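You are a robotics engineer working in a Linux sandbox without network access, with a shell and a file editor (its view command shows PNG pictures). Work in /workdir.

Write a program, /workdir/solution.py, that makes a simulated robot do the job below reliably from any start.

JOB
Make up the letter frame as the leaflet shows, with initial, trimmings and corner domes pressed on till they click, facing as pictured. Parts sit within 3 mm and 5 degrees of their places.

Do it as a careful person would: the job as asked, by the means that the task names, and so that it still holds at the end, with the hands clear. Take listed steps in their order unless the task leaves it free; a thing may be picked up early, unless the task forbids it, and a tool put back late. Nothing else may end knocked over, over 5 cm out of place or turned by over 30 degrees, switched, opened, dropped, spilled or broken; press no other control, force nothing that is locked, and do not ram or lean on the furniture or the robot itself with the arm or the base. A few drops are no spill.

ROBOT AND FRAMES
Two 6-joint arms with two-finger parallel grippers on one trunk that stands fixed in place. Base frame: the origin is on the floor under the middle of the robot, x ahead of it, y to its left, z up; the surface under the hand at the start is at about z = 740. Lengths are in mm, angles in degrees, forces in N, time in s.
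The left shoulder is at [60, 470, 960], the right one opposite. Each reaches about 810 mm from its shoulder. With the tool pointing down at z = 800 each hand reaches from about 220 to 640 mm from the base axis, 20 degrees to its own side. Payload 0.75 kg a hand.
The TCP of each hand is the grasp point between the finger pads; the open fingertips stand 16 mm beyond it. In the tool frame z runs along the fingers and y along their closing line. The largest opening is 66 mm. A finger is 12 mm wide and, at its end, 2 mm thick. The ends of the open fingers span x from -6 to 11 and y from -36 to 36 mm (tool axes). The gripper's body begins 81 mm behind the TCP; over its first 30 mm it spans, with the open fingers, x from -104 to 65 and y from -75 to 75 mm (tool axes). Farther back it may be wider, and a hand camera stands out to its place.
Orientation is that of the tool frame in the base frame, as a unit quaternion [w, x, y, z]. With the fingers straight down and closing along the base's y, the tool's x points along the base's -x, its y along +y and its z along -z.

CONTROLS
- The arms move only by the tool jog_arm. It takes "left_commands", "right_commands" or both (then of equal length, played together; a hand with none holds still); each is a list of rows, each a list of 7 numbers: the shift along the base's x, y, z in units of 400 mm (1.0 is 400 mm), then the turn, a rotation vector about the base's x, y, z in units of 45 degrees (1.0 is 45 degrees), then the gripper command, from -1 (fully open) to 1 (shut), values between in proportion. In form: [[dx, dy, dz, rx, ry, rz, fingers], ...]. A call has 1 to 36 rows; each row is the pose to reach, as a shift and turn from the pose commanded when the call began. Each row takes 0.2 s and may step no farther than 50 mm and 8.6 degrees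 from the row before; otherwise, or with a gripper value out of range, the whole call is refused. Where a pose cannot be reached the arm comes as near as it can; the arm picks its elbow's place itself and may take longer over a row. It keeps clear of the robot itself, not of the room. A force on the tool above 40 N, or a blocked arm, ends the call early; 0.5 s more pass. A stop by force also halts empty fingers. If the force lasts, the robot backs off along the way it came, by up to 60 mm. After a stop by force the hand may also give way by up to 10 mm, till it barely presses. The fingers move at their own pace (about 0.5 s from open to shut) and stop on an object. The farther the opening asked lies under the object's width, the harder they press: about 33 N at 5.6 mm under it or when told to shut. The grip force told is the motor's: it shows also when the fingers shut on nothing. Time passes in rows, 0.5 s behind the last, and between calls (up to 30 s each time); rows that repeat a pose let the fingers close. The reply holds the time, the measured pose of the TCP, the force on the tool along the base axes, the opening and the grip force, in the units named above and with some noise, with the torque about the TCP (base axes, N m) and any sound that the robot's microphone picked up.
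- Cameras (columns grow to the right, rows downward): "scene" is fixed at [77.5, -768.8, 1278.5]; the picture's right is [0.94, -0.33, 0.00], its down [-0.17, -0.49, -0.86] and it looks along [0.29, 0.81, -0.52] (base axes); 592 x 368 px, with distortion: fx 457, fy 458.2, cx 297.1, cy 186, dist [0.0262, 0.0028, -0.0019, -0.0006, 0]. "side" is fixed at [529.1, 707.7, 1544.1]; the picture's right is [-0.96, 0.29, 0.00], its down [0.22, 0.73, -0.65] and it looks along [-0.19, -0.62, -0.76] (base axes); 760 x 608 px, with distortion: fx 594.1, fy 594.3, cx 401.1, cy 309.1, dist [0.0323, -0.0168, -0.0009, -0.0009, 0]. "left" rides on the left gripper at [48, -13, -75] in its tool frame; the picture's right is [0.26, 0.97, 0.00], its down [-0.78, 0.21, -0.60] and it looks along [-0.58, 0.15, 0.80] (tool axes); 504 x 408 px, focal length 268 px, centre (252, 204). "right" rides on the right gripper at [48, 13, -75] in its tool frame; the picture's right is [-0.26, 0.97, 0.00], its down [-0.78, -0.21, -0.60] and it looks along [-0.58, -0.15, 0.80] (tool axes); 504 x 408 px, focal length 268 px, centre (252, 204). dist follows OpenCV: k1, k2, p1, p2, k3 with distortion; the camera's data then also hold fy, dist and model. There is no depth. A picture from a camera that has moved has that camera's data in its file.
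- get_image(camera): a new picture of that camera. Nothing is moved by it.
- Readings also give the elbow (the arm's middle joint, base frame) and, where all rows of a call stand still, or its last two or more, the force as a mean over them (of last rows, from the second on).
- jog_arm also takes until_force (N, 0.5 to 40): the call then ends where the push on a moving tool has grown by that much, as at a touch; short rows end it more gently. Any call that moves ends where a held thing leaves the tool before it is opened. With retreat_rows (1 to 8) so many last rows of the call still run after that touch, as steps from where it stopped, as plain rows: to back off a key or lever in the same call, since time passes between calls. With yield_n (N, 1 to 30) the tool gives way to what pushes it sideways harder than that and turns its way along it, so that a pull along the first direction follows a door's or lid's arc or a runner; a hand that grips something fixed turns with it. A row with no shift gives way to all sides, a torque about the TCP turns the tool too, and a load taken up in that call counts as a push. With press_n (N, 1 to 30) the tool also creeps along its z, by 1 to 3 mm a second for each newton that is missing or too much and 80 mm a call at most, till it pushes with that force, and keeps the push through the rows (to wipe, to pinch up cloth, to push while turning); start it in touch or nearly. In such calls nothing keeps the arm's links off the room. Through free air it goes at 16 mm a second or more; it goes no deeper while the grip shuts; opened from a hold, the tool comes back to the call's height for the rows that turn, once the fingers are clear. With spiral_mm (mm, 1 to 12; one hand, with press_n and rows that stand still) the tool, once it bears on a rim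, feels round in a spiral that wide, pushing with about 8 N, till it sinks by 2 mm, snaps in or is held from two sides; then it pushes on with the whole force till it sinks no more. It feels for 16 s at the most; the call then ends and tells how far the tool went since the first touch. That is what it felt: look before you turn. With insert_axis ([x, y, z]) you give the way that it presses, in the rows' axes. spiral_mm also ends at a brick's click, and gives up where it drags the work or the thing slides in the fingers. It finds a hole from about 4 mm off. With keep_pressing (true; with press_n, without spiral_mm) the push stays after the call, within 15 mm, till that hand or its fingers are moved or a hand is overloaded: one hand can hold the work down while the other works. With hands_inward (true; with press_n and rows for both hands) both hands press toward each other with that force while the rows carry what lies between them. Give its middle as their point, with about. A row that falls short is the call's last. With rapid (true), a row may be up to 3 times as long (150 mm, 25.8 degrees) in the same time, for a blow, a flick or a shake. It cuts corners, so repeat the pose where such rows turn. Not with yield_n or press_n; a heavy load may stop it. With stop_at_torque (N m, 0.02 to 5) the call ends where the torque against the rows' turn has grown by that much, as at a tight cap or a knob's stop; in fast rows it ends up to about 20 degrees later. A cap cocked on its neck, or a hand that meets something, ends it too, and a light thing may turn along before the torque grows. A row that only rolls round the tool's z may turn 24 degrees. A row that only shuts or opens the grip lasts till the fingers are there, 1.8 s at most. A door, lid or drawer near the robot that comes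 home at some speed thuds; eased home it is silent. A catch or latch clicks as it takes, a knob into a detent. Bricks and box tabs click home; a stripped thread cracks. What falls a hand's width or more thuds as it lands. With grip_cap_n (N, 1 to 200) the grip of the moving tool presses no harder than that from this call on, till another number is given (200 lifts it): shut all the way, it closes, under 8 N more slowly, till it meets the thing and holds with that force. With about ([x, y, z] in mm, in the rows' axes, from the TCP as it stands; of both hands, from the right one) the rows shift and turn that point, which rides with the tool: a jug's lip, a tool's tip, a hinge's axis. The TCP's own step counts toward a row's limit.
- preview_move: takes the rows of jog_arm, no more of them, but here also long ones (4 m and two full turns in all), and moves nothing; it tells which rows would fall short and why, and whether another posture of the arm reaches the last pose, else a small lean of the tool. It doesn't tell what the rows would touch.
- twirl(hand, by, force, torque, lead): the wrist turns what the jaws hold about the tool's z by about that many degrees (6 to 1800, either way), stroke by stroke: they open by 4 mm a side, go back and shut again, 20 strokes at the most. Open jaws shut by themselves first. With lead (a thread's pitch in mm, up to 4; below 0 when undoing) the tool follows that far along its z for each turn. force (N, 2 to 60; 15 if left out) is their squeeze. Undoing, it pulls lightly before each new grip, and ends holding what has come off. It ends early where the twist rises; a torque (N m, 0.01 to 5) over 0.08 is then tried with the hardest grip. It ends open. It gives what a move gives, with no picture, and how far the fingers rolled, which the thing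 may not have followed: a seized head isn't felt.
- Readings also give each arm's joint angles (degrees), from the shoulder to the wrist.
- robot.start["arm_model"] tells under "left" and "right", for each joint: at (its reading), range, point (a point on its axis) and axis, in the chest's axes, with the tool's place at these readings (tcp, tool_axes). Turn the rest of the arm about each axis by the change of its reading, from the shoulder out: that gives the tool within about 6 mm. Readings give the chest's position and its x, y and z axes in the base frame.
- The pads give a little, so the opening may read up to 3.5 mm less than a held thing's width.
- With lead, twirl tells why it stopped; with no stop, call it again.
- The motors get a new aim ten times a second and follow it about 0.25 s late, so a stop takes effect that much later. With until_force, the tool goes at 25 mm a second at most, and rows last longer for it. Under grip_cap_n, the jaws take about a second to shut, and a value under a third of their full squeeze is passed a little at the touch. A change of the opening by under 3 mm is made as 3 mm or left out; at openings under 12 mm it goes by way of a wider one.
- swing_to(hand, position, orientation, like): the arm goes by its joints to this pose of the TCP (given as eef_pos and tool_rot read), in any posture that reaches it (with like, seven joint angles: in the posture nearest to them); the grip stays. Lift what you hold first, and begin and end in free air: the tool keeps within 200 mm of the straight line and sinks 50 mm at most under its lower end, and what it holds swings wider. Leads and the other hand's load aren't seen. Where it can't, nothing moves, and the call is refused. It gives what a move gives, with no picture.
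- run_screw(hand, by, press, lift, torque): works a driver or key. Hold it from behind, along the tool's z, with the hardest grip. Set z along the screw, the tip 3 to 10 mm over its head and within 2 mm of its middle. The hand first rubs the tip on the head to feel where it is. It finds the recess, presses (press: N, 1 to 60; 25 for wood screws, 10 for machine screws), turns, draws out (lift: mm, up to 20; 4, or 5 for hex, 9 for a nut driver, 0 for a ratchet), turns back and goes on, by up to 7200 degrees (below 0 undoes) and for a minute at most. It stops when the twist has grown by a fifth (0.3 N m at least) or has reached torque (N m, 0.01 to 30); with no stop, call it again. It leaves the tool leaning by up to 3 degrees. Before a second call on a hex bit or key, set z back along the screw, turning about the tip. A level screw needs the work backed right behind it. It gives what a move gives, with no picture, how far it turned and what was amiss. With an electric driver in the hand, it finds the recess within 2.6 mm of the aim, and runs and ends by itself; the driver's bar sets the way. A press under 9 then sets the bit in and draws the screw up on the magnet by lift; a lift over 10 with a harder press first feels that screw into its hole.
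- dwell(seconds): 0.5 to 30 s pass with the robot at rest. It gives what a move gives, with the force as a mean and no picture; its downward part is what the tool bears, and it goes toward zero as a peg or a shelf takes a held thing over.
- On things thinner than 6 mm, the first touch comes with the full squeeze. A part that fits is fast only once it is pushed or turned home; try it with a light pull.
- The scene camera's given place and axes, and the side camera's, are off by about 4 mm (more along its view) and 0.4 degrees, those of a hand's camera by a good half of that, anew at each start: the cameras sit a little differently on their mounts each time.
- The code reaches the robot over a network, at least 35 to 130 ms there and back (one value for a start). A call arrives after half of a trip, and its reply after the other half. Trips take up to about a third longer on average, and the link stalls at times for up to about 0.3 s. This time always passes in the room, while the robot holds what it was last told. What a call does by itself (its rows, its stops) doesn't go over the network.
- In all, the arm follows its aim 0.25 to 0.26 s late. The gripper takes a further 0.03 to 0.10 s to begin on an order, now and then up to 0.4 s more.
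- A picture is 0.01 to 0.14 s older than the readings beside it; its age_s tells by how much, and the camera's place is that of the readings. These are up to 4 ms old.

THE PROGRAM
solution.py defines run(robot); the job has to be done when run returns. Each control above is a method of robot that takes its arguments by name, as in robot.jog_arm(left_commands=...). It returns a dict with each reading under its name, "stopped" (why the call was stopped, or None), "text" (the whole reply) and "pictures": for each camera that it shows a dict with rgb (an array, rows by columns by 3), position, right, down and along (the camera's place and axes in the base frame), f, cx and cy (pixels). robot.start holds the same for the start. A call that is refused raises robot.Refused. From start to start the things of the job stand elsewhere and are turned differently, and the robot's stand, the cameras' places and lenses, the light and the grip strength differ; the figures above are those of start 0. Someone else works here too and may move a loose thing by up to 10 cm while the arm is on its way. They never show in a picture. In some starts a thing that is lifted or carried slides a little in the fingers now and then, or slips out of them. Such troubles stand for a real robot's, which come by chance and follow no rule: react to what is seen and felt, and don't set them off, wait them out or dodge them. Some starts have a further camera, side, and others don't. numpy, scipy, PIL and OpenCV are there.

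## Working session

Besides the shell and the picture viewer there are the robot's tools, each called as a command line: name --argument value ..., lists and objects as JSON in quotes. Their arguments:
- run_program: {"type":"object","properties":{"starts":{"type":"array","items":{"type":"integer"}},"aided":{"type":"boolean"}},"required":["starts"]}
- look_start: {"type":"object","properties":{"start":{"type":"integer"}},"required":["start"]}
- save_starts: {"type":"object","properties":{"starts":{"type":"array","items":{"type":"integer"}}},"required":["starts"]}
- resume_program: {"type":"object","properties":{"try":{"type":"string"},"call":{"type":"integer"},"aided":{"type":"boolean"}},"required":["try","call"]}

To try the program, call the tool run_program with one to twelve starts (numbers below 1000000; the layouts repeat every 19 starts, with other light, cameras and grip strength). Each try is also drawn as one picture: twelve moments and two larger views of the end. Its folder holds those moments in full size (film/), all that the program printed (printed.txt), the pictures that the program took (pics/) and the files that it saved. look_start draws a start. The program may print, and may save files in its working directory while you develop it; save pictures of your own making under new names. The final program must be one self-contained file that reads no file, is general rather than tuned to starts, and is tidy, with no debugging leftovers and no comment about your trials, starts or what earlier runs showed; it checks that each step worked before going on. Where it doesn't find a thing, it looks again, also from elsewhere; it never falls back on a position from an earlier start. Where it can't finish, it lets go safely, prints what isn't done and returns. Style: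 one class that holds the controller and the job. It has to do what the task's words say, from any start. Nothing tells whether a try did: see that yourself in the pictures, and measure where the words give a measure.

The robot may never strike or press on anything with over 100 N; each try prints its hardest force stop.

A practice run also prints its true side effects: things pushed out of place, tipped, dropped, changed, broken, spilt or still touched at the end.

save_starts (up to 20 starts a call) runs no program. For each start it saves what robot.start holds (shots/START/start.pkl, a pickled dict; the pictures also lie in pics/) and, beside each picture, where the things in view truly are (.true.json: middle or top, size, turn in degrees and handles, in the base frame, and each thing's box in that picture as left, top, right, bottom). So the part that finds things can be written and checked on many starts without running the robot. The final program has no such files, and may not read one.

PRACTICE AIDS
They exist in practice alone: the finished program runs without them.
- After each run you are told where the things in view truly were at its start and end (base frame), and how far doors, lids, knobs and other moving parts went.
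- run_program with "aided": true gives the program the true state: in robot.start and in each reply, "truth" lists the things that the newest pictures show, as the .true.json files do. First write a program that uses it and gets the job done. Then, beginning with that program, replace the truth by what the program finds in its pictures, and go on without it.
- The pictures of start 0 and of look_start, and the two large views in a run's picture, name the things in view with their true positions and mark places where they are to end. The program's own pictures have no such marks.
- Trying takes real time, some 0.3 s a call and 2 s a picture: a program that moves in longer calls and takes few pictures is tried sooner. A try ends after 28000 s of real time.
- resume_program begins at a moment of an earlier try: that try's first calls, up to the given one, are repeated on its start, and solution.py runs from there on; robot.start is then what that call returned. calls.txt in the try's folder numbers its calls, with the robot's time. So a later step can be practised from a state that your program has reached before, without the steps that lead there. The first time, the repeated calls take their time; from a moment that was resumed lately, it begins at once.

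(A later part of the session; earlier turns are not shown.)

```bash
cd /workdir && cat src/d_motion.py
```

```text
class FrameMaker:
    """Drives both arms, keeps track of the parts and does the job."""

    TRIES = 10    # picks for one step

    def __init__(self, robot):
        self.robot = robot
        self.now = robot.start
        self.errors = {hand: np.zeros(30) for hand in HANDS}
        self.aim = {hand: self.readings(hand) for hand in HANDS}
        self.drag = {hand: np.zeros(6) for hand in HANDS}
        self.opening = {hand: FULL_OPENING for hand in HANDS}
        self.green = {hand: None for hand in HANDS}
        self.open_view = {}
        self.active = None
        self.board = flat(500, 0, BOARD_TOP, -90)
        self.tray = self.riser = None
        self.right_limit = -np.inf
        self.sightings = []
        self.fingertips = {}
        self.parts = []
        self.held = None
        self.clicks = 0

    # ------------------------------------------------------------ moving the arms

    def readings(self, hand):
        """The joint angles, sharpened with the reading of the tool's pose."""
        joints = np.array(self.now[f'{hand}_joint angles'])[[0, 1, 3, 4, 5, 6]] * JOINT_SIGNS[hand]
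        read = shift(*self.now[f'{hand}_eef_pos'])
        read[:3, :3] = Rotation.from_quat(np.roll(self.now[f'{hand}_tool_rot'], -1)).as_matrix()
        pose, rates = forward(hand, joints), jacobian(hand, joints)
        rows = np.vstack([np.radians(rates[:3]) / .07, rates[3:] / .08, np.eye(6) / .05])
        gaps = np.r_[(read - pose)[:3, 3] / .07, rotation_between(pose, read) / .08, np.zeros(6)]
        return joints + np.linalg.lstsq(rows, gaps, rcond=None)[0]

    def tool(self, hand, joints=None):
        """Where the tool truly is now, or would be at these readings."""
        joints = self.readings(hand) if joints is None else joints
        return forward(hand, joints + joint_error(hand, joints, self.errors[hand]))

    def joints_for(self, hand, pose):
        """The readings at which the tool truly has this pose."""
        joints, errors = backward(hand, pose), self.errors[hand]
        return joints - joint_error(hand, joints - joint_error(hand, joints, errors), errors)

    def note(self, reply):
        self.now = reply
        heard = ' '.join(line for line in reply['text'].splitlines() if line.startswith('heard'))
        self.clicks += 'snap' in heard or 'click' in heard

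    def swing(self, hand, joints):
        """Sets the command outright; rows can only move it from where it stands."""
        pose = forward(hand, joints)
        quaternion = np.roll(Rotation.from_matrix(pose[:3, :3]).as_quat(), 1)
        like = np.insert(joints * JOINT_SIGNS[hand], 2, 0)
        self.note(self.robot.swing_to(hand=hand, position=pose[:3, 3].tolist(),
                                      orientation=quaternion.tolist(), like=like.tolist()))
        self.aim[hand] = np.array(joints, float)

    def play(self, hand, path, opening=None, **options):
        """Commands the joints along a path; raises if the robot stops on the way."""
        if opening is not None:
            self.opening[hand] = float(np.clip(opening, 0, FULL_OPENING))
        steps, last = [], self.aim[hand]
        for joints in path:
            before, after = forward(hand, last), forward(hand, joints)
            count = int(max(norm((after - before)[:3, 3]) / 40, norm(rotation_between(before, after)) / 7,
                            abs(joints - last).max() / 7)) + 1
            steps.extend(np.linspace(last, joints, count + 1)[1:])
            last = joints
        for first in range(0, len(steps), 36):
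            chunk = np.array(steps[first:first + 36])
            origin, poses = forward(hand, self.aim[hand]), forward(hand, chunk)
            rows = np.c_[(poses - origin)[:, :3, 3] / 400, rotation_between(origin, poses) / 45,
                         np.full(len(chunk), 1 - 2 * self.opening[hand] / FULL_OPENING)]
            self.note(self.robot.jog_arm(**{f'{hand}_commands': rows.tolist()}, **options))
            self.aim[hand] = chunk[-1]
            if self.now['stopped']:
                self.aim[hand] = self.readings(hand)
                raise InterruptedError(f"the {hand} arm was stopped: {self.now['stopped']}")

    def set_fingers(self, hand, opening, **options):
        self.play(hand, [self.aim[hand]] * 6, opening, **options)

    def floor_for_travel(self, points):
        """Least height for a travelling hand: over the table, the robot's stand and the next kit."""
        stand = np.clip(2 * (215 - points[..., 0]), 0, 65)
        neighbour = np.clip(2 * (self.right_limit + 25 - points[..., 1]), 0, 50)
        return self.board[2, 3] + CARRY_HEIGHT + np.maximum(stand, neighbour)

    def past_leaflet(self, points):
        """How far points lie beyond a plane in front of the leaflet, which leans back."""
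        return points[..., 0] - self.board[0, 3] - 115 - .47 * (points[..., 2] - self.board[2, 3] + 8)

    def travel(self, hand, pose, opening=None):
        """Goes by the joints to a pose in free air, lifted and drawn back wherever it must be."""
        if self.active not in (None, hand):
            self.park(self.active)
        self.active = hand
        start, end = self.readings(hand), self.joints_for(hand, pose)
        path = np.linspace(start, end, int(abs(end - start).max() / 3.5) + 2)
        points = hand_points(hand, FULL_OPENING)
        if self.held and self.held.hand == hand:
            points = np.vstack([points, moved(self.held.pose, self.held.part.kind.corners)])
        for _ in range(3):
            world = moved(self.tool(hand, path), points)
            detour = np.c_[-np.maximum(self.past_leaflet(world).max(1), 0), np.zeros(len(path)),
                           np.maximum((self.floor_for_travel(world) - world[..., 2]).max(1), 0)]
            path[:, :3] = arm_joints(hand, joint_frames(hand, path)[4][:, :3, 3] + detour)
        path = np.vstack([path, end, end])
        self.play(hand, path + play_of_joints(hand, path)[0], opening)
        middle, width = play_of_joints(hand, end)
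        if (abs(self.readings(hand) - end) > width + 1).any():
            self.swing(hand, end + middle)

    def glide(self, hand, pose, step=15, opening=None):
        """Goes straight to a pose nearby, leading each joint by its friction."""
        start, joints = self.tool(hand), self.readings(hand)
        offset, rotation = (pose - start)[:3, 3], rotation_between(start, pose)
        count = int(max(norm(offset) / step, norm(rotation) / 5)) + 1
        path = []
        for share in np.arange(1, count + 1) / count:
            between = screw(np.r_[0, 0, 0, rotation * share]) @ start
            between[:3, 3] = start[:3, 3] + offset * share
            target = self.joints_for(hand, between)
            self.drag[hand] = np.clip((target - joints) * count / .1, -1, 1)
            middle, width = play_of_joints(hand, target)
            lead = middle + self.drag[hand] * width
            path += [target + lead] if path else [joints + lead, target + lead]
            joints = target
        self.play(hand, path + path[-1:], opening)

    def rise(self, hand, height, step=8):
        self.glide(hand, shift(z=height) @ self.tool(hand), step)

    def nudge(self, hand, step):
        """Turns joints by a small step, first taking up the friction of those that reverse."""
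        drag, width = np.sign(step), play_of_joints(hand, self.aim[hand])[1]
        self.play(hand, [self.aim[hand] + step + (drag - self.drag[hand]) * width] * 2)
        self.drag[hand] = drag

    def settle(self, hand, point, goal, tolerance, headroom=0):
        """Brings a tool point to a goal or, with headroom, on to the shoulder's arc above it."""
        for _ in range(12):
            rates = np.radians(jacobian(hand, self.readings(hand), point)[:3, :3])
            level = rates - np.outer(rates[:, 1], rates[2] / rates[2, 1])
            gap = goal - spot_of(self.tool(hand), point)
            aside = norm(gap - rates[:, 1] * gap[2] / rates[2, 1])
            if aside < tolerance and (headroom or abs(gap[2]) < .7):
                break
            step = np.clip(np.linalg.solve(rates, gap), -2, 2)
            step[norm(level * step, axis=0) < .6 * tolerance] = 0
            climb = gap[2] - rates[2, 2] * step[2]
            if headroom:
                climb = climb + headroom + 1.5 if -climb < headroom else 0
            step[1] = climb / rates[2, 1] if abs(climb) > .5 else 0
            self.nudge(hand, np.r_[.85 * step, 0, 0, 0])
        return aside

    def lower_onto(self, hand, pose, point):
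        """Brings the tool down to a pose with one of its points exactly in place; the shoulder goes last."""
        goal = spot_of(pose, point)
        outward = (goal - SHOULDER[hand])[:2]
        self.glide(hand, shift(z=9) @ pose, 8)
        self.glide(hand, shift(*1.5 * outward / norm(outward), 5) @ pose, 4)
        self.settle(hand, point, goal, .4, headroom=2)
        rate = np.radians(jacobian(hand, self.readings(hand), point)[2, 1])
        self.nudge(hand, np.array([0, (goal - spot_of(self.tool(hand), point))[2] / rate, 0, 0, 0, 0]))

    def bear_down(self, hand, point, forces, floor):
        """Pushes a tool point straight down with each force in turn, following what gives way.

        A force is given with the height that the point must have come under before it is used.
        Ends at a click or at the floor, eases off, and gives the height that was reached.
        """
        rest, clicks, top = self.aim[hand], self.clicks, spot_of(self.tool(hand), point)[2]
        rates = jacobian(hand, self.readings(hand), point)
        down = np.degrees(np.linalg.solve(rates, [0, 0, -1, 0, 0, 0]))
        lead = (np.clip(down / .02, -1, 1) - self.drag[hand]) * play_of_joints(hand, rest)[1]

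        def command(force):
            sunk = max(top - height, 0)
            return rest + down * sunk + lead * min(sunk / 3, 1) - force * rates[2] / STIFFNESS

        height = top
        for force, entry in forces:
            moving = height < entry
            while moving and self.clicks == clicks and height > floor and self.now[f'{hand}_ft_force'][2] < 35:
                self.play(hand, [command(force)] * 2)
                before, height = height, spot_of(self.tool(hand), point)[2]
                moving = before - height > .6
        self.play(hand, [command(0), command(-4)])
        return height

    def park(self, hand):
        self.travel(hand, shift(290, 400 * SIDE[hand], 900) @ pointing(-10 * SIDE[hand], 0))
        self.active = None

    def look(self, hand):
        """A picture from the hand's camera, taken once the arm has come to rest."""
        for _ in range(8):
            before = self.readings(hand)
            self.note(self.robot.dwell(seconds=.5))
            if abs(self.readings(hand) - before).max() < .15:
                break
        picture = self.robot.get_image(camera=hand)['pictures'][hand]
        mount = camera_mount(hand, self.errors[hand])
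        view = make_view(picture, self.tool(hand) @ mount, mount, self.now[f'{hand}_gripper_width'])
        view.green = self.green[hand]
        return view

    # ------------------------------------------------------------ calibration

    def find_board(self):
        """Finds the board roughly, with a fixed camera or else from above with a hand."""
        found = []
        for camera in self.robot.start['pictures']:
            if camera not in HANDS:
                found.append(board_in(make_view(self.robot.get_image(camera=camera)['pictures'][camera])))
        for hand, x in product(HANDS, (440, 360, 500)):
            if found and min(misfit for misfit, _ in found) < .3:
                break
            self.travel(hand, shift(x, 100 * SIDE[hand], 950) @ pointing(-45 * SIDE[hand], 0))
            found.append(board_in(self.look(hand)))
            self.park(hand)
        misfit, board = min(found, key=lambda pair: pair[0])
        if misfit > 1:
            raise RuntimeError('the board was not found')
        self.board = board

    def calibration_poses(self, hand, view):
        """Poses that show many pegs, each as unlike those before it as can be; the highest first."""
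        x, y, z, heading, tilt = np.array(list(product(
            range(-150, 31, 45), range(-60, 151, 42), (55, 100), range(-180, 180, 20), (0, 20, 40)))).T
        middle = self.board[:3, 3]
        poses = shift(middle[0] + x, middle[1] + y * SIDE[hand], middle[2] + z) @ pointing(heading, tilt)
        joints = backward(hand, poses)
        world = moved(poses, hand_points(hand, FULL_OPENING))
        free = (self.past_leaflet(world).max(1) < -20) & (world[..., 2] > self.floor_for_travel(world)).all(1)
        cameras = Record(**{**vars(view), 'pose': poses @ CAMERA_MOUNT[hand]})
        pegs = moved(self.board, PEGS)
        rays = cameras.pose[:, None, :3, 3] - pegs
        shown = sample(cv2.erode(view.clear, np.ones((15, 15))), project(cameras, pegs)) > 0
        shown = (shown & (rays[..., 2] > .42 * norm(rays, axis=-1))).sum(1)
        usable = free & (strain(joints) < 2) & (shown >= 7)
        poses, joints = poses[usable], joints[usable] * [2, 2, 1, .7, 1, .7]
        chosen = np.argmax((shown + z / 20 - tilt / 10)[usable])
        distance = np.full(len(poses), np.inf)
        while distance[chosen] > 0:
            yield poses[chosen]
            distance = np.minimum(distance, norm(joints - joints[chosen], axis=1))
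            chosen = distance.argmax()

    def calibrate(self, hand):
        """Learns an arm's joint errors and its camera's mount from pictures of the pegs."""
        self.open_view[hand], good, greens, views = self.look(hand), 0, [], []
        for tries, pose in enumerate(self.calibration_poses(hand, self.open_view[hand])):
            if good >= 12 or tries >= 26:
                break
            self.travel(hand, pose)
            view = self.look(hand)
            views.append(view)
            numbers, pixels = match_pegs(view, self.board, 60 if good < 3 else 25)
            if len(set(numbers)) >= (5 if good else 7):
                self.sightings.append(Record(hand=hand, joints=self.readings(hand), numbers=numbers,
                                             pixels=pixels, focal=view.focal, centre=view.centre))
                self.adjust_calibration()
                good = sum(seen.hand == hand for seen in self.sightings)
                felt = project(view, moved(self.board, np.vstack([circle(30, 0), circle(60, 0)])))
                greens.extend(sample(view.image, felt)[sample(view.clear, felt) > 0])
        if good < 6:
            raise RuntimeError(f'the {hand} camera does not make out the pegs')
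        self.green[hand] = np.median(greens, 0)
        for _ in range(2):
            self.fingertips[hand] = Record(pixels=fingertips_in(views, camera_mount(hand, self.errors[hand])),
                                           focal=view.focal, centre=view.centre)
            self.adjust_calibration()

    def adjust_calibration(self):
        """Fits both arms and the board to all sightings; drops one that doesn't agree."""
        x, y, z = self.board[:3, 3]
        start = np.r_[self.errors['left'], self.errors['right'], x, y, z, yaw_of(self.board)]

        def misses(values):
            pegs, result = moved(flat(*values[60:]), PEGS), {}
            for hand, errors in zip(HANDS, values[:60].reshape(2, 30)):
                own = [index for index, seen in enumerate(self.sightings) if seen.hand == hand]
                joints = np.reshape([self.sightings[index].joints for index in own], (-1, 6))
                for index, pose in zip(own, camera_pose(hand, joints, errors)):
                    seen = self.sightings[index]
                    result[index] = project(Record(pose=pose, **vars(seen)), pegs[seen.numbers]) - seen.pixels
            return [result[index].ravel() for index in sorted(result)]

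        def residuals(values, softness):
            miss = np.concatenate(misses(values)) / .35
            errors = dict(zip(HANDS, values[:60].reshape(2, 30)))
            tips = [project(Record(pose=camera_mount(hand, errors[hand]), **vars(seen)), OPEN_TIPS) - seen.pixels
                    for hand, seen in self.fingertips.items()]
            return np.r_[miss / (1 + softness * miss ** 2) ** .25, np.ravel(tips) / .25,
                         values[:60] / np.tile(ERROR_SPREAD, 2), (values[62] - BOARD_TOP) / .3]

        values = least_squares(residuals, start, args=(0,), max_nfev=6).x
        values = least_squares(residuals, values, args=(.25,), max_nfev=12).x
        misfits = [np.percentile(abs(miss), 70) for miss in misses(values)]
        if max(misfits) > 2.5:
            del self.sightings[int(np.argmax(misfits))]
            values = least_squares(residuals, start, args=(.25,)).x if self.sightings else start
        self.errors = dict(zip(HANDS, values[:60].reshape(2, 30)))
        self.board = flat(*values[60:])

    def prepare(self):
        for hand in HANDS:
            pose = shift(290, 400 * SIDE[hand], 940) @ pointing(-10 * SIDE[hand], 0)
            self.swing(hand, backward(hand, pose))
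        self.find_board()
        for hand in HANDS:
            self.calibrate(hand)
```

```bash
cd /workdir && cat src/e_job.py
```

```text
    # ------------------------------------------------------------ finding the parts

    def look_at(self, points, distance, headings=range(0, 360, 15), unlike=()):
        """A picture of some points, from as steeply above and with as little strain as can be.

        Given earlier views, it is taken from another side than those.
        """
        heading, tilt = np.array(list(product(headings, range(-15, 50, 10)))).T
        middle, choices = points.mean(0), []
        for hand in HANDS:
            centre = spot_of(CAMERA_MOUNT[hand], distance * np.array([0, -.366, .93]))
            poses = shift(*middle) @ turn(2, heading) @ turn(1, 180 - tilt) @ shift(*-centre)
            lowest = moved(poses, hand_points(hand, FULL_OPENING))
            poses = shift(z=np.maximum((self.floor_for_travel(lowest) - lowest[..., 2]).max(1), 0)) @ poses
            cameras = Record(**{**vars(self.open_view[hand]), 'pose': poses @ CAMERA_MOUNT[hand]})
            shown = sample(cv2.erode(cameras.clear, np.ones((21, 21))), project(cameras, points)).mean(1)
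            beyond = self.past_leaflet(moved(poses, hand_points(hand, FULL_OPENING))).max(1)
            costs = (strain(backward(hand, poses)) + 15 * (1 - shown) + ((tilt + 10) / 25) ** 2
                     + np.maximum(beyond, 0) / 3 + (hand != self.active))
            for other in unlike:
                rays = [(pose[..., :3, 3] - middle) / distance for pose in (cameras.pose, other.pose)]
                costs += 10 * np.exp(-(norm(rays[0] - rays[1], axis=1) / .6) ** 2)
            choices.append((costs.min(), hand, poses[costs.argmin()]))
        _, hand, pose = min(choices, key=lambda choice: choice[0])
        self.travel(hand, pose, FULL_OPENING)
        return self.look(hand)

    def level_at(self, x, y):
        """Height of the board, the tray's floor or the table at a spot."""
        for pose, half in ((self.board, np.array(BOARD_SIZE) / 2), (self.tray, TRAY.corners.max(0)[:2])):
            if (abs(spot_of(inverse(pose), (x, y, 0))[:2]) < half).all():
                return pose[2, 3]
        return TABLE_TOP

    def plausible(self, chart, kind):
        """Weights for where a kind may lie: left of the next kit, and small parts mostly in the tray."""
        x, y = np.moveaxis(chart.grid, -1, 0)
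        weights = np.float32(y > self.right_limit)
        if kind.size < 60:
            weights *= .6 * (x < self.board[0, 3] + 120)
            paint(weights, chart.corner, chart.pitch, TRAY.shape, self.tray, 1)
        return weights

    def survey(self):
        """Looks the whole table over and finds every part that is not yet in its place."""
        wanted = [part for part in self.parts if not part.done]
        for attempt in range(3):
            views = []
            for u, v in ((-350, -140), (-350, 50), (-110, -130), (110, -130), (300, -130), (300, 40), (0, 0)):
                spot = spot_of(self.board, (u, v - 30 * attempt, 0))
                headings = np.arange(-20, 21, 10) - np.sign(spot[1]) * 25 * attempt
                views.append(self.look_at(moved(shift(*spot), circle(20, 0)), 320 - 30 * attempt, headings=headings))
            chart = mosaic(views, MAP_CORNER, tuple(MAP_SIZE // 2), 2.)
            _, x, y, yaw = best_match(chart, TRAY)
            self.tray = flat(x, y, TRAY_FLOOR, yaw)
            self.right_limit = moved(self.tray, TRAY_RIM.solids[0])[:, 1].min() - 10
            if self.share_out(chart, wanted):
                break

    def share_out(self, chart, wanted):
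        """Gives each wanted part its best patch, the clearest first; tells whether all have one."""
        for part in self.parts:
            if part.done:
                strike_out(chart, part.kind.shape, part.pose)
        queue = [(np.inf, part) for part in wanted]
        while queue:
            _, part = queue.pop(0)
            score, x, y, yaw = best_match(chart, part.kind, self.plausible(chart, part.kind))
            evidence = score * np.sqrt(part.kind.size)
            if queue and evidence < queue[0][0]:
                queue = [(min(bound, evidence) if other.kind is part.kind else bound, other) for bound, other in queue]
                queue = sorted([(evidence, part)] + queue, key=lambda entry: -entry[0])
            elif score > .13:
                part.pose = flat(x, y, self.level_at(x, y), yaw)
                strike_out(chart, part.kind.shape, part.pose)
            else:
                part.pose = None
        return all(part.pose is not None for part in wanted)

    def inspect(self, part):
        """Looks closely where a part is thought to lie; tells whether it was found and measured."""
        kind = part.kind
        for _ in range(3):
            if part.pose is None:
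                break
            expected = part.pose[:2, 3]
            view = self.look_at(moved(part.pose, kind.corners), 130 + .6 * kind.size)
            reach = 110 + kind.size / 2
            chart = mosaic([view], expected - reach, (int(reach / .75),) * 2, 1.5)
            for other in self.parts:
                if other is not part and other.pose is not None:
                    strike_out(chart, other.kind.shape, other.pose)
            nearness = 1 - .3 * np.minimum(norm(chart.grid - expected, axis=-1) / 60, 1)
            match, x, y, yaw = best_match(chart, kind, self.plausible(chart, kind) * nearness)
            if match < .1:
                (x, y), yaw = expected, yaw_of(part.pose)
            pose, score = measure(view, kind, flat(x, y, self.level_at(x, y), yaw))
            self.trace('inspect', kind.name, match, score, pose[:3, 3], yaw_of(pose), pose[:2, 3] - expected)
            part.pose = pose
            if norm(pose[:2, 3] - expected) < 20:
                return score > .5
        return False

    # ------------------------------------------------------------ choosing grips

    def fittings(self):
        """The pegs and pins of the board, and the parts that are in their places, in board axes."""
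        pegs = [peg_shape(u, v, 11 if z > 5 else 7) for u, v, z in PEGS]
        pins = [peg_shape(u, v, 19, 2.5) for u, v in PINS]
        placed = [part for part in self.parts if part.done]
        return joined(pegs + pins + [part.kind.shape for part in placed],
                      [np.eye(4)] * len(pegs + pins) + [inverse(self.board) @ part.pose for part in placed])

    def relief(self, part):
        """Height charts of all but one part, widened a little and widened by a safe margin."""
        x, y = np.mgrid[:MAP_SIZE[0], :MAP_SIZE[1]] + MAP_CORNER[:, None, None]
        leaflet = max(self.board[0, 3] + 122, moved(part.pose, part.kind.corners)[:, 0].max() + 25)
        chart = np.float32(TABLE_TOP + np.maximum.reduce([(x - leaflet) / .47, 95 * (x < 177),
                                                          85 * (y < self.right_limit - 10), 0 * x]))
        things = [(TRAY_RIM, self.tray), (TRAY.shape, self.tray), (HOLDERS, self.board), (BOARD, self.board),
                  (RISER, self.riser), (self.fittings(), self.board)]
        things += [(other.kind.shape, other.pose) for other in self.parts if other is not part and not other.done]
        for shape, pose in things:
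            if pose is not None:
                paint(chart, MAP_CORNER, 1, shape, pose)
        return [cv2.dilate(chart, cv2.getStructuringElement(cv2.MORPH_ELLIPSE, (size, size))) for size in (3, 11)]

    def grips_for(self, part):
        """Tool poses in a part's axes, with their widths and what each costs in itself."""
        kind = part.kind
        u, v, width, heading, tilt, toll = np.array(
            [(*spot, width, heading, tilt, toll) for spot, width, headings, tilts, toll in kind.grips
             for heading, tilt in product(headings, tilts)]).T
        clearance = max(kind.clearance, self.level_at(*part.pose[:2, 3]) - part.pose[2, 3] + .7)
        return Record(poses=shift(u, v, clearance + tip_drop(tilt)) @ pointing(heading, tilt), widths=width,
                      costs=toll + (tilt / np.where(tilt > 0, 30, 20)) ** 2 + (np.hypot(u, v) / 45) ** 2)

    def grip_costs(self, hand, grips, pose, relief, margin):
        """What each grip costs at a pose of the part, by the arm's strain and by what is in the way."""
        tools = pose @ grips.poses
        costs = np.maximum(strain(backward(hand, tools)), strain(backward(hand, shift(z=35) @ tools)))
        for width in set(grips.widths[costs < 100]):
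            chosen = (costs < 100) & (grips.widths == width)
            points = hand_points(hand, min(width + margin, FULL_OPENING))
            world = moved(tools[chosen], points)
            heights = world[..., 2] - 5 * (points[:, 2] < -30)
            hard, soft = ((sample(chart, world[..., 1::-1] - MAP_CORNER[::-1]) - heights).max(1) for chart in relief)
            costs[chosen] += 100 * (hard > 1.5) + np.clip(soft - 1.5, 0, 2)
        return costs

    def best_move(self, grips, taking, setting):
        """The cheapest hand and grip, given their costs at both ends of a move."""
        costs = np.array([taking[hand] + setting[hand] + grips.costs for hand in HANDS])
        side, number = np.unravel_index(costs.argmin(), costs.shape)
        return Record(cost=costs.min(), hand=HANDS[side], grip=grips.poses[number], width=grips.widths[number])

    def resting_places(self, part, relief):
        """Poses in which a part may be put down for a new grip: where it lies, or between the arms."""
        kind, spots = part.kind, [part.pose[:3, 3]]
        grid = moved(self.board, level_loop(list(product(range(-195, 196, 15), range(-200, 1, 10))), 0))
        grid[:, 2] = TABLE_TOP
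        footprint = np.vstack([kind.corners * share for share in np.linspace(0, 1.1, 12)])
        footprint = np.unique(np.round(footprint[:, :2] / 4), axis=0) * 4
        yaws = yaw_of(self.board) + np.arange(0, kind.period or 1, 15 if kind.size > 50 else 30)
        taken = []
        for spot in spots + sorted(grid, key=lambda spot: np.hypot(spot[0] - 60, abs(spot[1]) + 470)):
            if len(taken) < 6 and all(norm(spot - other) > 28 for other in taken):
                poses = flat(*spot, yaws)
                under = sample(relief[1], moved(poses, level_loop(footprint, 0))[..., 1::-1] - MAP_CORNER[::-1])
                free = under.max(1) < spot[2] + .5
                if free.any():
                    taken.append(spot)
                    yield from poses[free]

    def plan(self, part, place):
        """The next move: to the part's place if one grip serves for both ends, or else to a resting place."""
        kind, relief, grips = part.kind, self.relief(part), self.grips_for(part)

        def costs_at(pose, margin):
            return {hand: self.grip_costs(hand, grips, pose, relief, margin) for hand in HANDS}

        turns = range(0, 360, kind.period or 30)
        ends = [(turn(2, yaw), lean) for yaw in turns for lean in kind.leans]
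        endings = [costs_at(self.board @ place @ turned @ shift(z=1.5 + abs(lean) / 5) @ turn(0, lean), 6)
                   for turned, lean in ends]

        def last_move(taking):
            moves = [self.best_move(grips, taking, setting) for setting in endings]
            for move, (turned, lean) in zip(moves, ends):
                move.cost += (lean / 4) ** 2
                move.place, move.lean, move.rest = place @ turned, lean, None
            return min(moves, key=lambda move: move.cost)

        taking = costs_at(part.pose, 14)
        best, toll = last_move(taking), 4 + 4 * part.regrips
        for rest in self.resting_places(part, relief) if best.cost > toll + 1 else []:
            there = costs_at(rest, 14)
            move = self.best_move(grips, taking, there)
            move.cost, move.rest = move.cost + toll + last_move(there).cost, rest
            best = min(best, move, key=lambda move: move.cost)
        return best

    # ------------------------------------------------------------ handling

    def pick_up(self, part, move):
        """Finds a level part from just above it, feels its support and grips it; tells whether it has it."""
        hand, kind, opening = move.hand, part.kind, min(move.width + 14, FULL_OPENING)
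        self.travel(hand, shift(z=33) @ part.pose @ move.grip, opening)
        view = self.look(hand)
        pose, score = locate(view, kind, part.pose, 3)
        self.trace('above', hand, score, (pose - part.pose)[:2, 3], wrapped(yaw_of(pose) - yaw_of(part.pose)))
        if score < .45 or norm((pose - part.pose)[:2, 3]) > 8:
            return False
        rise = self.feel_level(hand, pose @ move.grip, self.level_at(*pose[:2, 3]), opening)
        self.trace('rise', rise)
        if abs(rise) > 5.5:
            self.rise(hand, 35)
            return False
        return self.grip(part, move, locate(view, kind, shift(z=rise) @ pose, 2)[0])

    def grip(self, part, move, pose):
        """Shuts the fingers on a part, follows how that moves it, and lifts it; tells whether it is held."""
        hand, kind, opening = move.hand, part.kind, self.opening[move.hand]
        self.glide(hand, pose @ move.grip, 4)
        self.settle(hand, PINCH, spot_of(pose @ move.grip, PINCH), .6)
        edges = traced(self.look(hand), kind.shape, pose)
        self.set_fingers(hand, 0, grip_cap_n=kind.squeeze)
        view = self.look(hand)
        tool, width = self.tool(hand), self.now[f'{hand}_gripper_width']
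        centred = shift(*-(inverse(tool) @ pose @ move.grip)[1, 3] * tool[:3, 1]) @ pose
        gripped, score = follow(view, edges, centred, [1.1, .7, .01, .01, .01, 3 if kind.period else .01],
                                pinch_frame(tool))
        self.trace('shut', width, score, (inverse(pinch_frame(tool)) @ (gripped - centred))[:2, 3], wrapped(yaw_of(gripped) - yaw_of(pose)))
        if abs(width - move.width) > 4 or score < .25:
            self.let_go(hand, opening)
            return False
        in_tool = inverse(tool) @ gripped
        self.held = Record(hand=hand, part=part, pose=in_tool, first_pose=in_tool, width=width,
                           edges=traced(view, kind.shape, gripped))
        self.rise(hand, 12, 4)
        return True

    def feel_level(self, hand, tool, level, opening):
        """Touches the support with the open fingertips; gives how much higher it is than was thought."""
        tips = np.vstack([finger_points(opening, side)[:6] for side in (1, -1)])
        lowest = moved(tool, tips)[:, 2]
        tip = tips[lowest < lowest.min() + .3].mean(0)
        self.lower_onto(hand, shift(z=level - lowest.min()) @ tool, tip)
        return self.bear_down(hand, tip, [(4, np.inf)], level - 7) + TOUCH_GIVE - level

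    def check_hold(self):
        """Follows the held part's sliding in the fingers; tells whether its pose is still well known."""
        held, kind = self.held, self.held.part.kind
        view, tool = self.look(held.hand), self.tool(held.hand)
        frame, first = pinch_frame(tool), tool @ held.first_pose
        pose, score = follow(view, held.edges, first, [.3, .05, 1.5, .1, 3, 4 if kind.period else .01], frame)
        _, tipped, turned = frame[:3, :3].T @ rotation_between(first, pose)
        self.trace('hover', score, (inverse(frame) @ (pose - first))[[0, 2], 3], tipped, turned, self.now[f'{held.hand}_gripper_width'])
        if self.now[f'{held.hand}_gripper_width'] < held.width - 6:
            raise InterruptedError(f'the {kind.name} slipped out of the fingers')
        if score > .3:
            held.pose = inverse(tool) @ pose
        return score > .3 and abs(tipped) < 10 and abs(turned) < 3 and norm((pose - first)[:3, 3]) < 4

    def let_go(self, hand, opening):
        self.held = None
        self.play(hand, [self.aim[hand]] * 4, opening)
        self.rise(hand, 35, 7)

    def put_down(self, pose):
        hand, part = self.held.hand, self.held.part
        self.travel(hand, shift(z=30) @ pose @ inverse(self.held.pose))
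        self.check_hold()
        tool, point = pose @ inverse(self.held.pose), self.held.pose[:3, 3]
        self.lower_onto(hand, shift(z=1) @ tool, point)
        self.bear_down(hand, point, [(3, np.inf)], pose[2, 3] - 6)
        part.pose, part.regrips = pose, part.regrips + 1
        self.let_go(hand, self.held.width + 10)

    def set_on_pegs(self, move):
        """Lowers the held part on to its pegs, feeling round if it misses; tells whether it is on."""
        held, goal = self.held, self.board @ move.place
        hand, kind = held.hand, held.part.kind
        over = goal @ shift(z=kind.peg) @ turn(0, move.lean)
        self.travel(hand, shift(z=28) @ over @ inverse(held.pose))
        top = over[2, 3]
        entered, way = top - 3 if kind.clicks or move.lean else goal[2, 3] + 4, 0
        forces = [(4, np.inf), (8, np.inf), (11, np.inf)] + [(14, entered), (17, entered)] * kind.clicks
        for along, across in SEARCH:
            if not self.check_hold():
                break
            tool, point = over @ inverse(held.pose), held.pose[:3, 3]
            self.lower_onto(hand, shift(*pinch_frame(tool)[:3, :3] @ [way * along, across, -.5]) @ tool, point)
            self.trace('at', (inverse(pinch_frame(tool)) @ np.r_[spot_of(self.tool(hand), point) - over[:3, 3], 0])[:3])
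            height = self.bear_down(hand, point, forces, goal[2, 3] + (-1.5 if kind.clicks else 1.5))
            self.trace('set', way * along, across, height - goal[2, 3], self.clicks)
            if height < entered:
                return True
            way = way or (-1 if height > top - .5 else 1)
            self.rise(hand, top + 9 - height, 4)
        return False

    def press_home(self, part, forces):
        """Presses on a part's crown with the shut fingertips; gives how much too high it then stands."""
        crown = spot_of(part.pose, part.kind.crown)
        heading, tilt = np.array(list(product(ALL_ROUND, range(0, 61, 5)))).T
        tips = finger_points(0, 1)[[0, 4]].mean(0)
        corner = np.where(tilt[:, None] > 3, finger_points(0, 1)[0], tips)
        grips = Record(poses=turn(2, heading) @ turn(1, 180 - tilt) @ shift(*-corner.T), widths=0 * tilt,
                       costs=(tilt / 25) ** 2)
        relief = self.relief(part)
        costs = {hand: self.grip_costs(hand, grips, shift(*crown), relief, 0) + 2 * (hand != self.active) for hand in HANDS}
        move = self.best_move(grips, costs, dict.fromkeys(HANDS, 0))
        hand, tool, point = move.hand, shift(*crown) @ move.grip, inverse(move.grip)[:3, 3]
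        self.travel(hand, shift(z=30) @ tool, 20)
        view = self.look(hand)
        pose, score = locate(view, part.kind, part.pose, 2)
        self.set_fingers(hand, 0, grip_cap_n=200)
        self.lower_onto(hand, shift(z=2) @ tool, point)
        height = self.bear_down(hand, point, [(force, np.inf) for force in forces], crown[2] - 4)
        self.rise(hand, 30)
        self.trace('pressed', hand, score, (pose - part.pose)[:3, 3], height - crown[2], self.clicks)
        return height - crown[2]

    def install(self, part, move):
        """Sets the held part in its place and presses it home; tells whether that worked."""
        hand, kind, clicks = self.held.hand, part.kind, self.clicks
        goal = self.board @ move.place
        if not self.set_on_pegs(move):
            self.put_down(part.pose)
            return False
        self.let_go(hand, self.held.width + 6)
        part.pose = goal
        view = self.look(hand)
        pose, score = locate(view, kind, goal, 2)
        self.trace('placed', score, (inverse(goal) @ pose)[:3, 3], wrapped(yaw_of(pose) - yaw_of(goal)))
        if kind.clicks and self.clicks == clicks:
            self.press_home(part, range(6, 37, 5))
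            pose, score = locate(self.look(self.active), kind, goal, 2)
            self.trace('after', score, (inverse(goal) @ pose)[:2, 3], wrapped(yaw_of(pose) - yaw_of(goal)))
        part.done = self.clicks > clicks or not kind.clicks
        if part.done:
            part.pose = self.board @ move.place
        return part.done

    def fit_part(self, name, place):
        """Does one step of the leaflet, trying again where something goes wrong."""
        for _ in range(self.TRIES):
            left = [part for part in self.parts if part.kind.name == name and not part.done]
            part = min(left, key=lambda part: np.inf if part.pose is None
                       else norm((part.pose - self.board @ place)[:2, 3]))
            try:
                if not self.inspect(part):
                    self.survey()
                    continue
                if part.pose[2, 3] == RISER_TOP:
                    self.riser = part.pose
                move = self.plan(part, place)
                self.trace('plan', move.hand, move.cost, 'tilt', 180 - slope_of(move.grip), 'lean', getattr(move, 'lean', 0),
                           'rest', None if move.rest is None else (move.rest[:3, 3], yaw_of(move.rest)))
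                if move.cost > 100:
                    raise RuntimeError(f'no grip brings the {name} to its place')
                if not self.pick_up(part, move):
                    continue
                if move.rest is not None:
                    self.put_down(move.rest)
                elif self.install(part, move):
                    return
            except InterruptedError as stop:
                print(stop)
                if self.held:
                    x, y, _ = spot_of(self.tool(self.held.hand), PINCH)
                    part.pose = flat(x, y, self.level_at(x, y), yaw_of(self.tool(self.held.hand) @ self.held.pose))
                self.let_go(self.active, self.now[f'{self.active}_gripper_width'] + 10)
        raise RuntimeError(f'the {name} would not go on')

    def trace(self, *values):
        pass

    def do_job(self):
        self.parts = [Record(kind=KINDS[name], pose=None, done=False, regrips=0) for name, *_ in STEPS]
        try:
            self.prepare()
            self.survey()
            for name, *place in STEPS:
                self.fit_part(name, flat(*place))
        except (RuntimeError, InterruptedError, self.robot.Refused) as trouble:
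            print('Stopped:', trouble)
        if self.active:
            self.park(self.active)
        missing = [part.kind.name for part in self.parts if not part.done]
        print('Not done: ' + ', '.join(missing) if missing else 'The frame is made up.')
```

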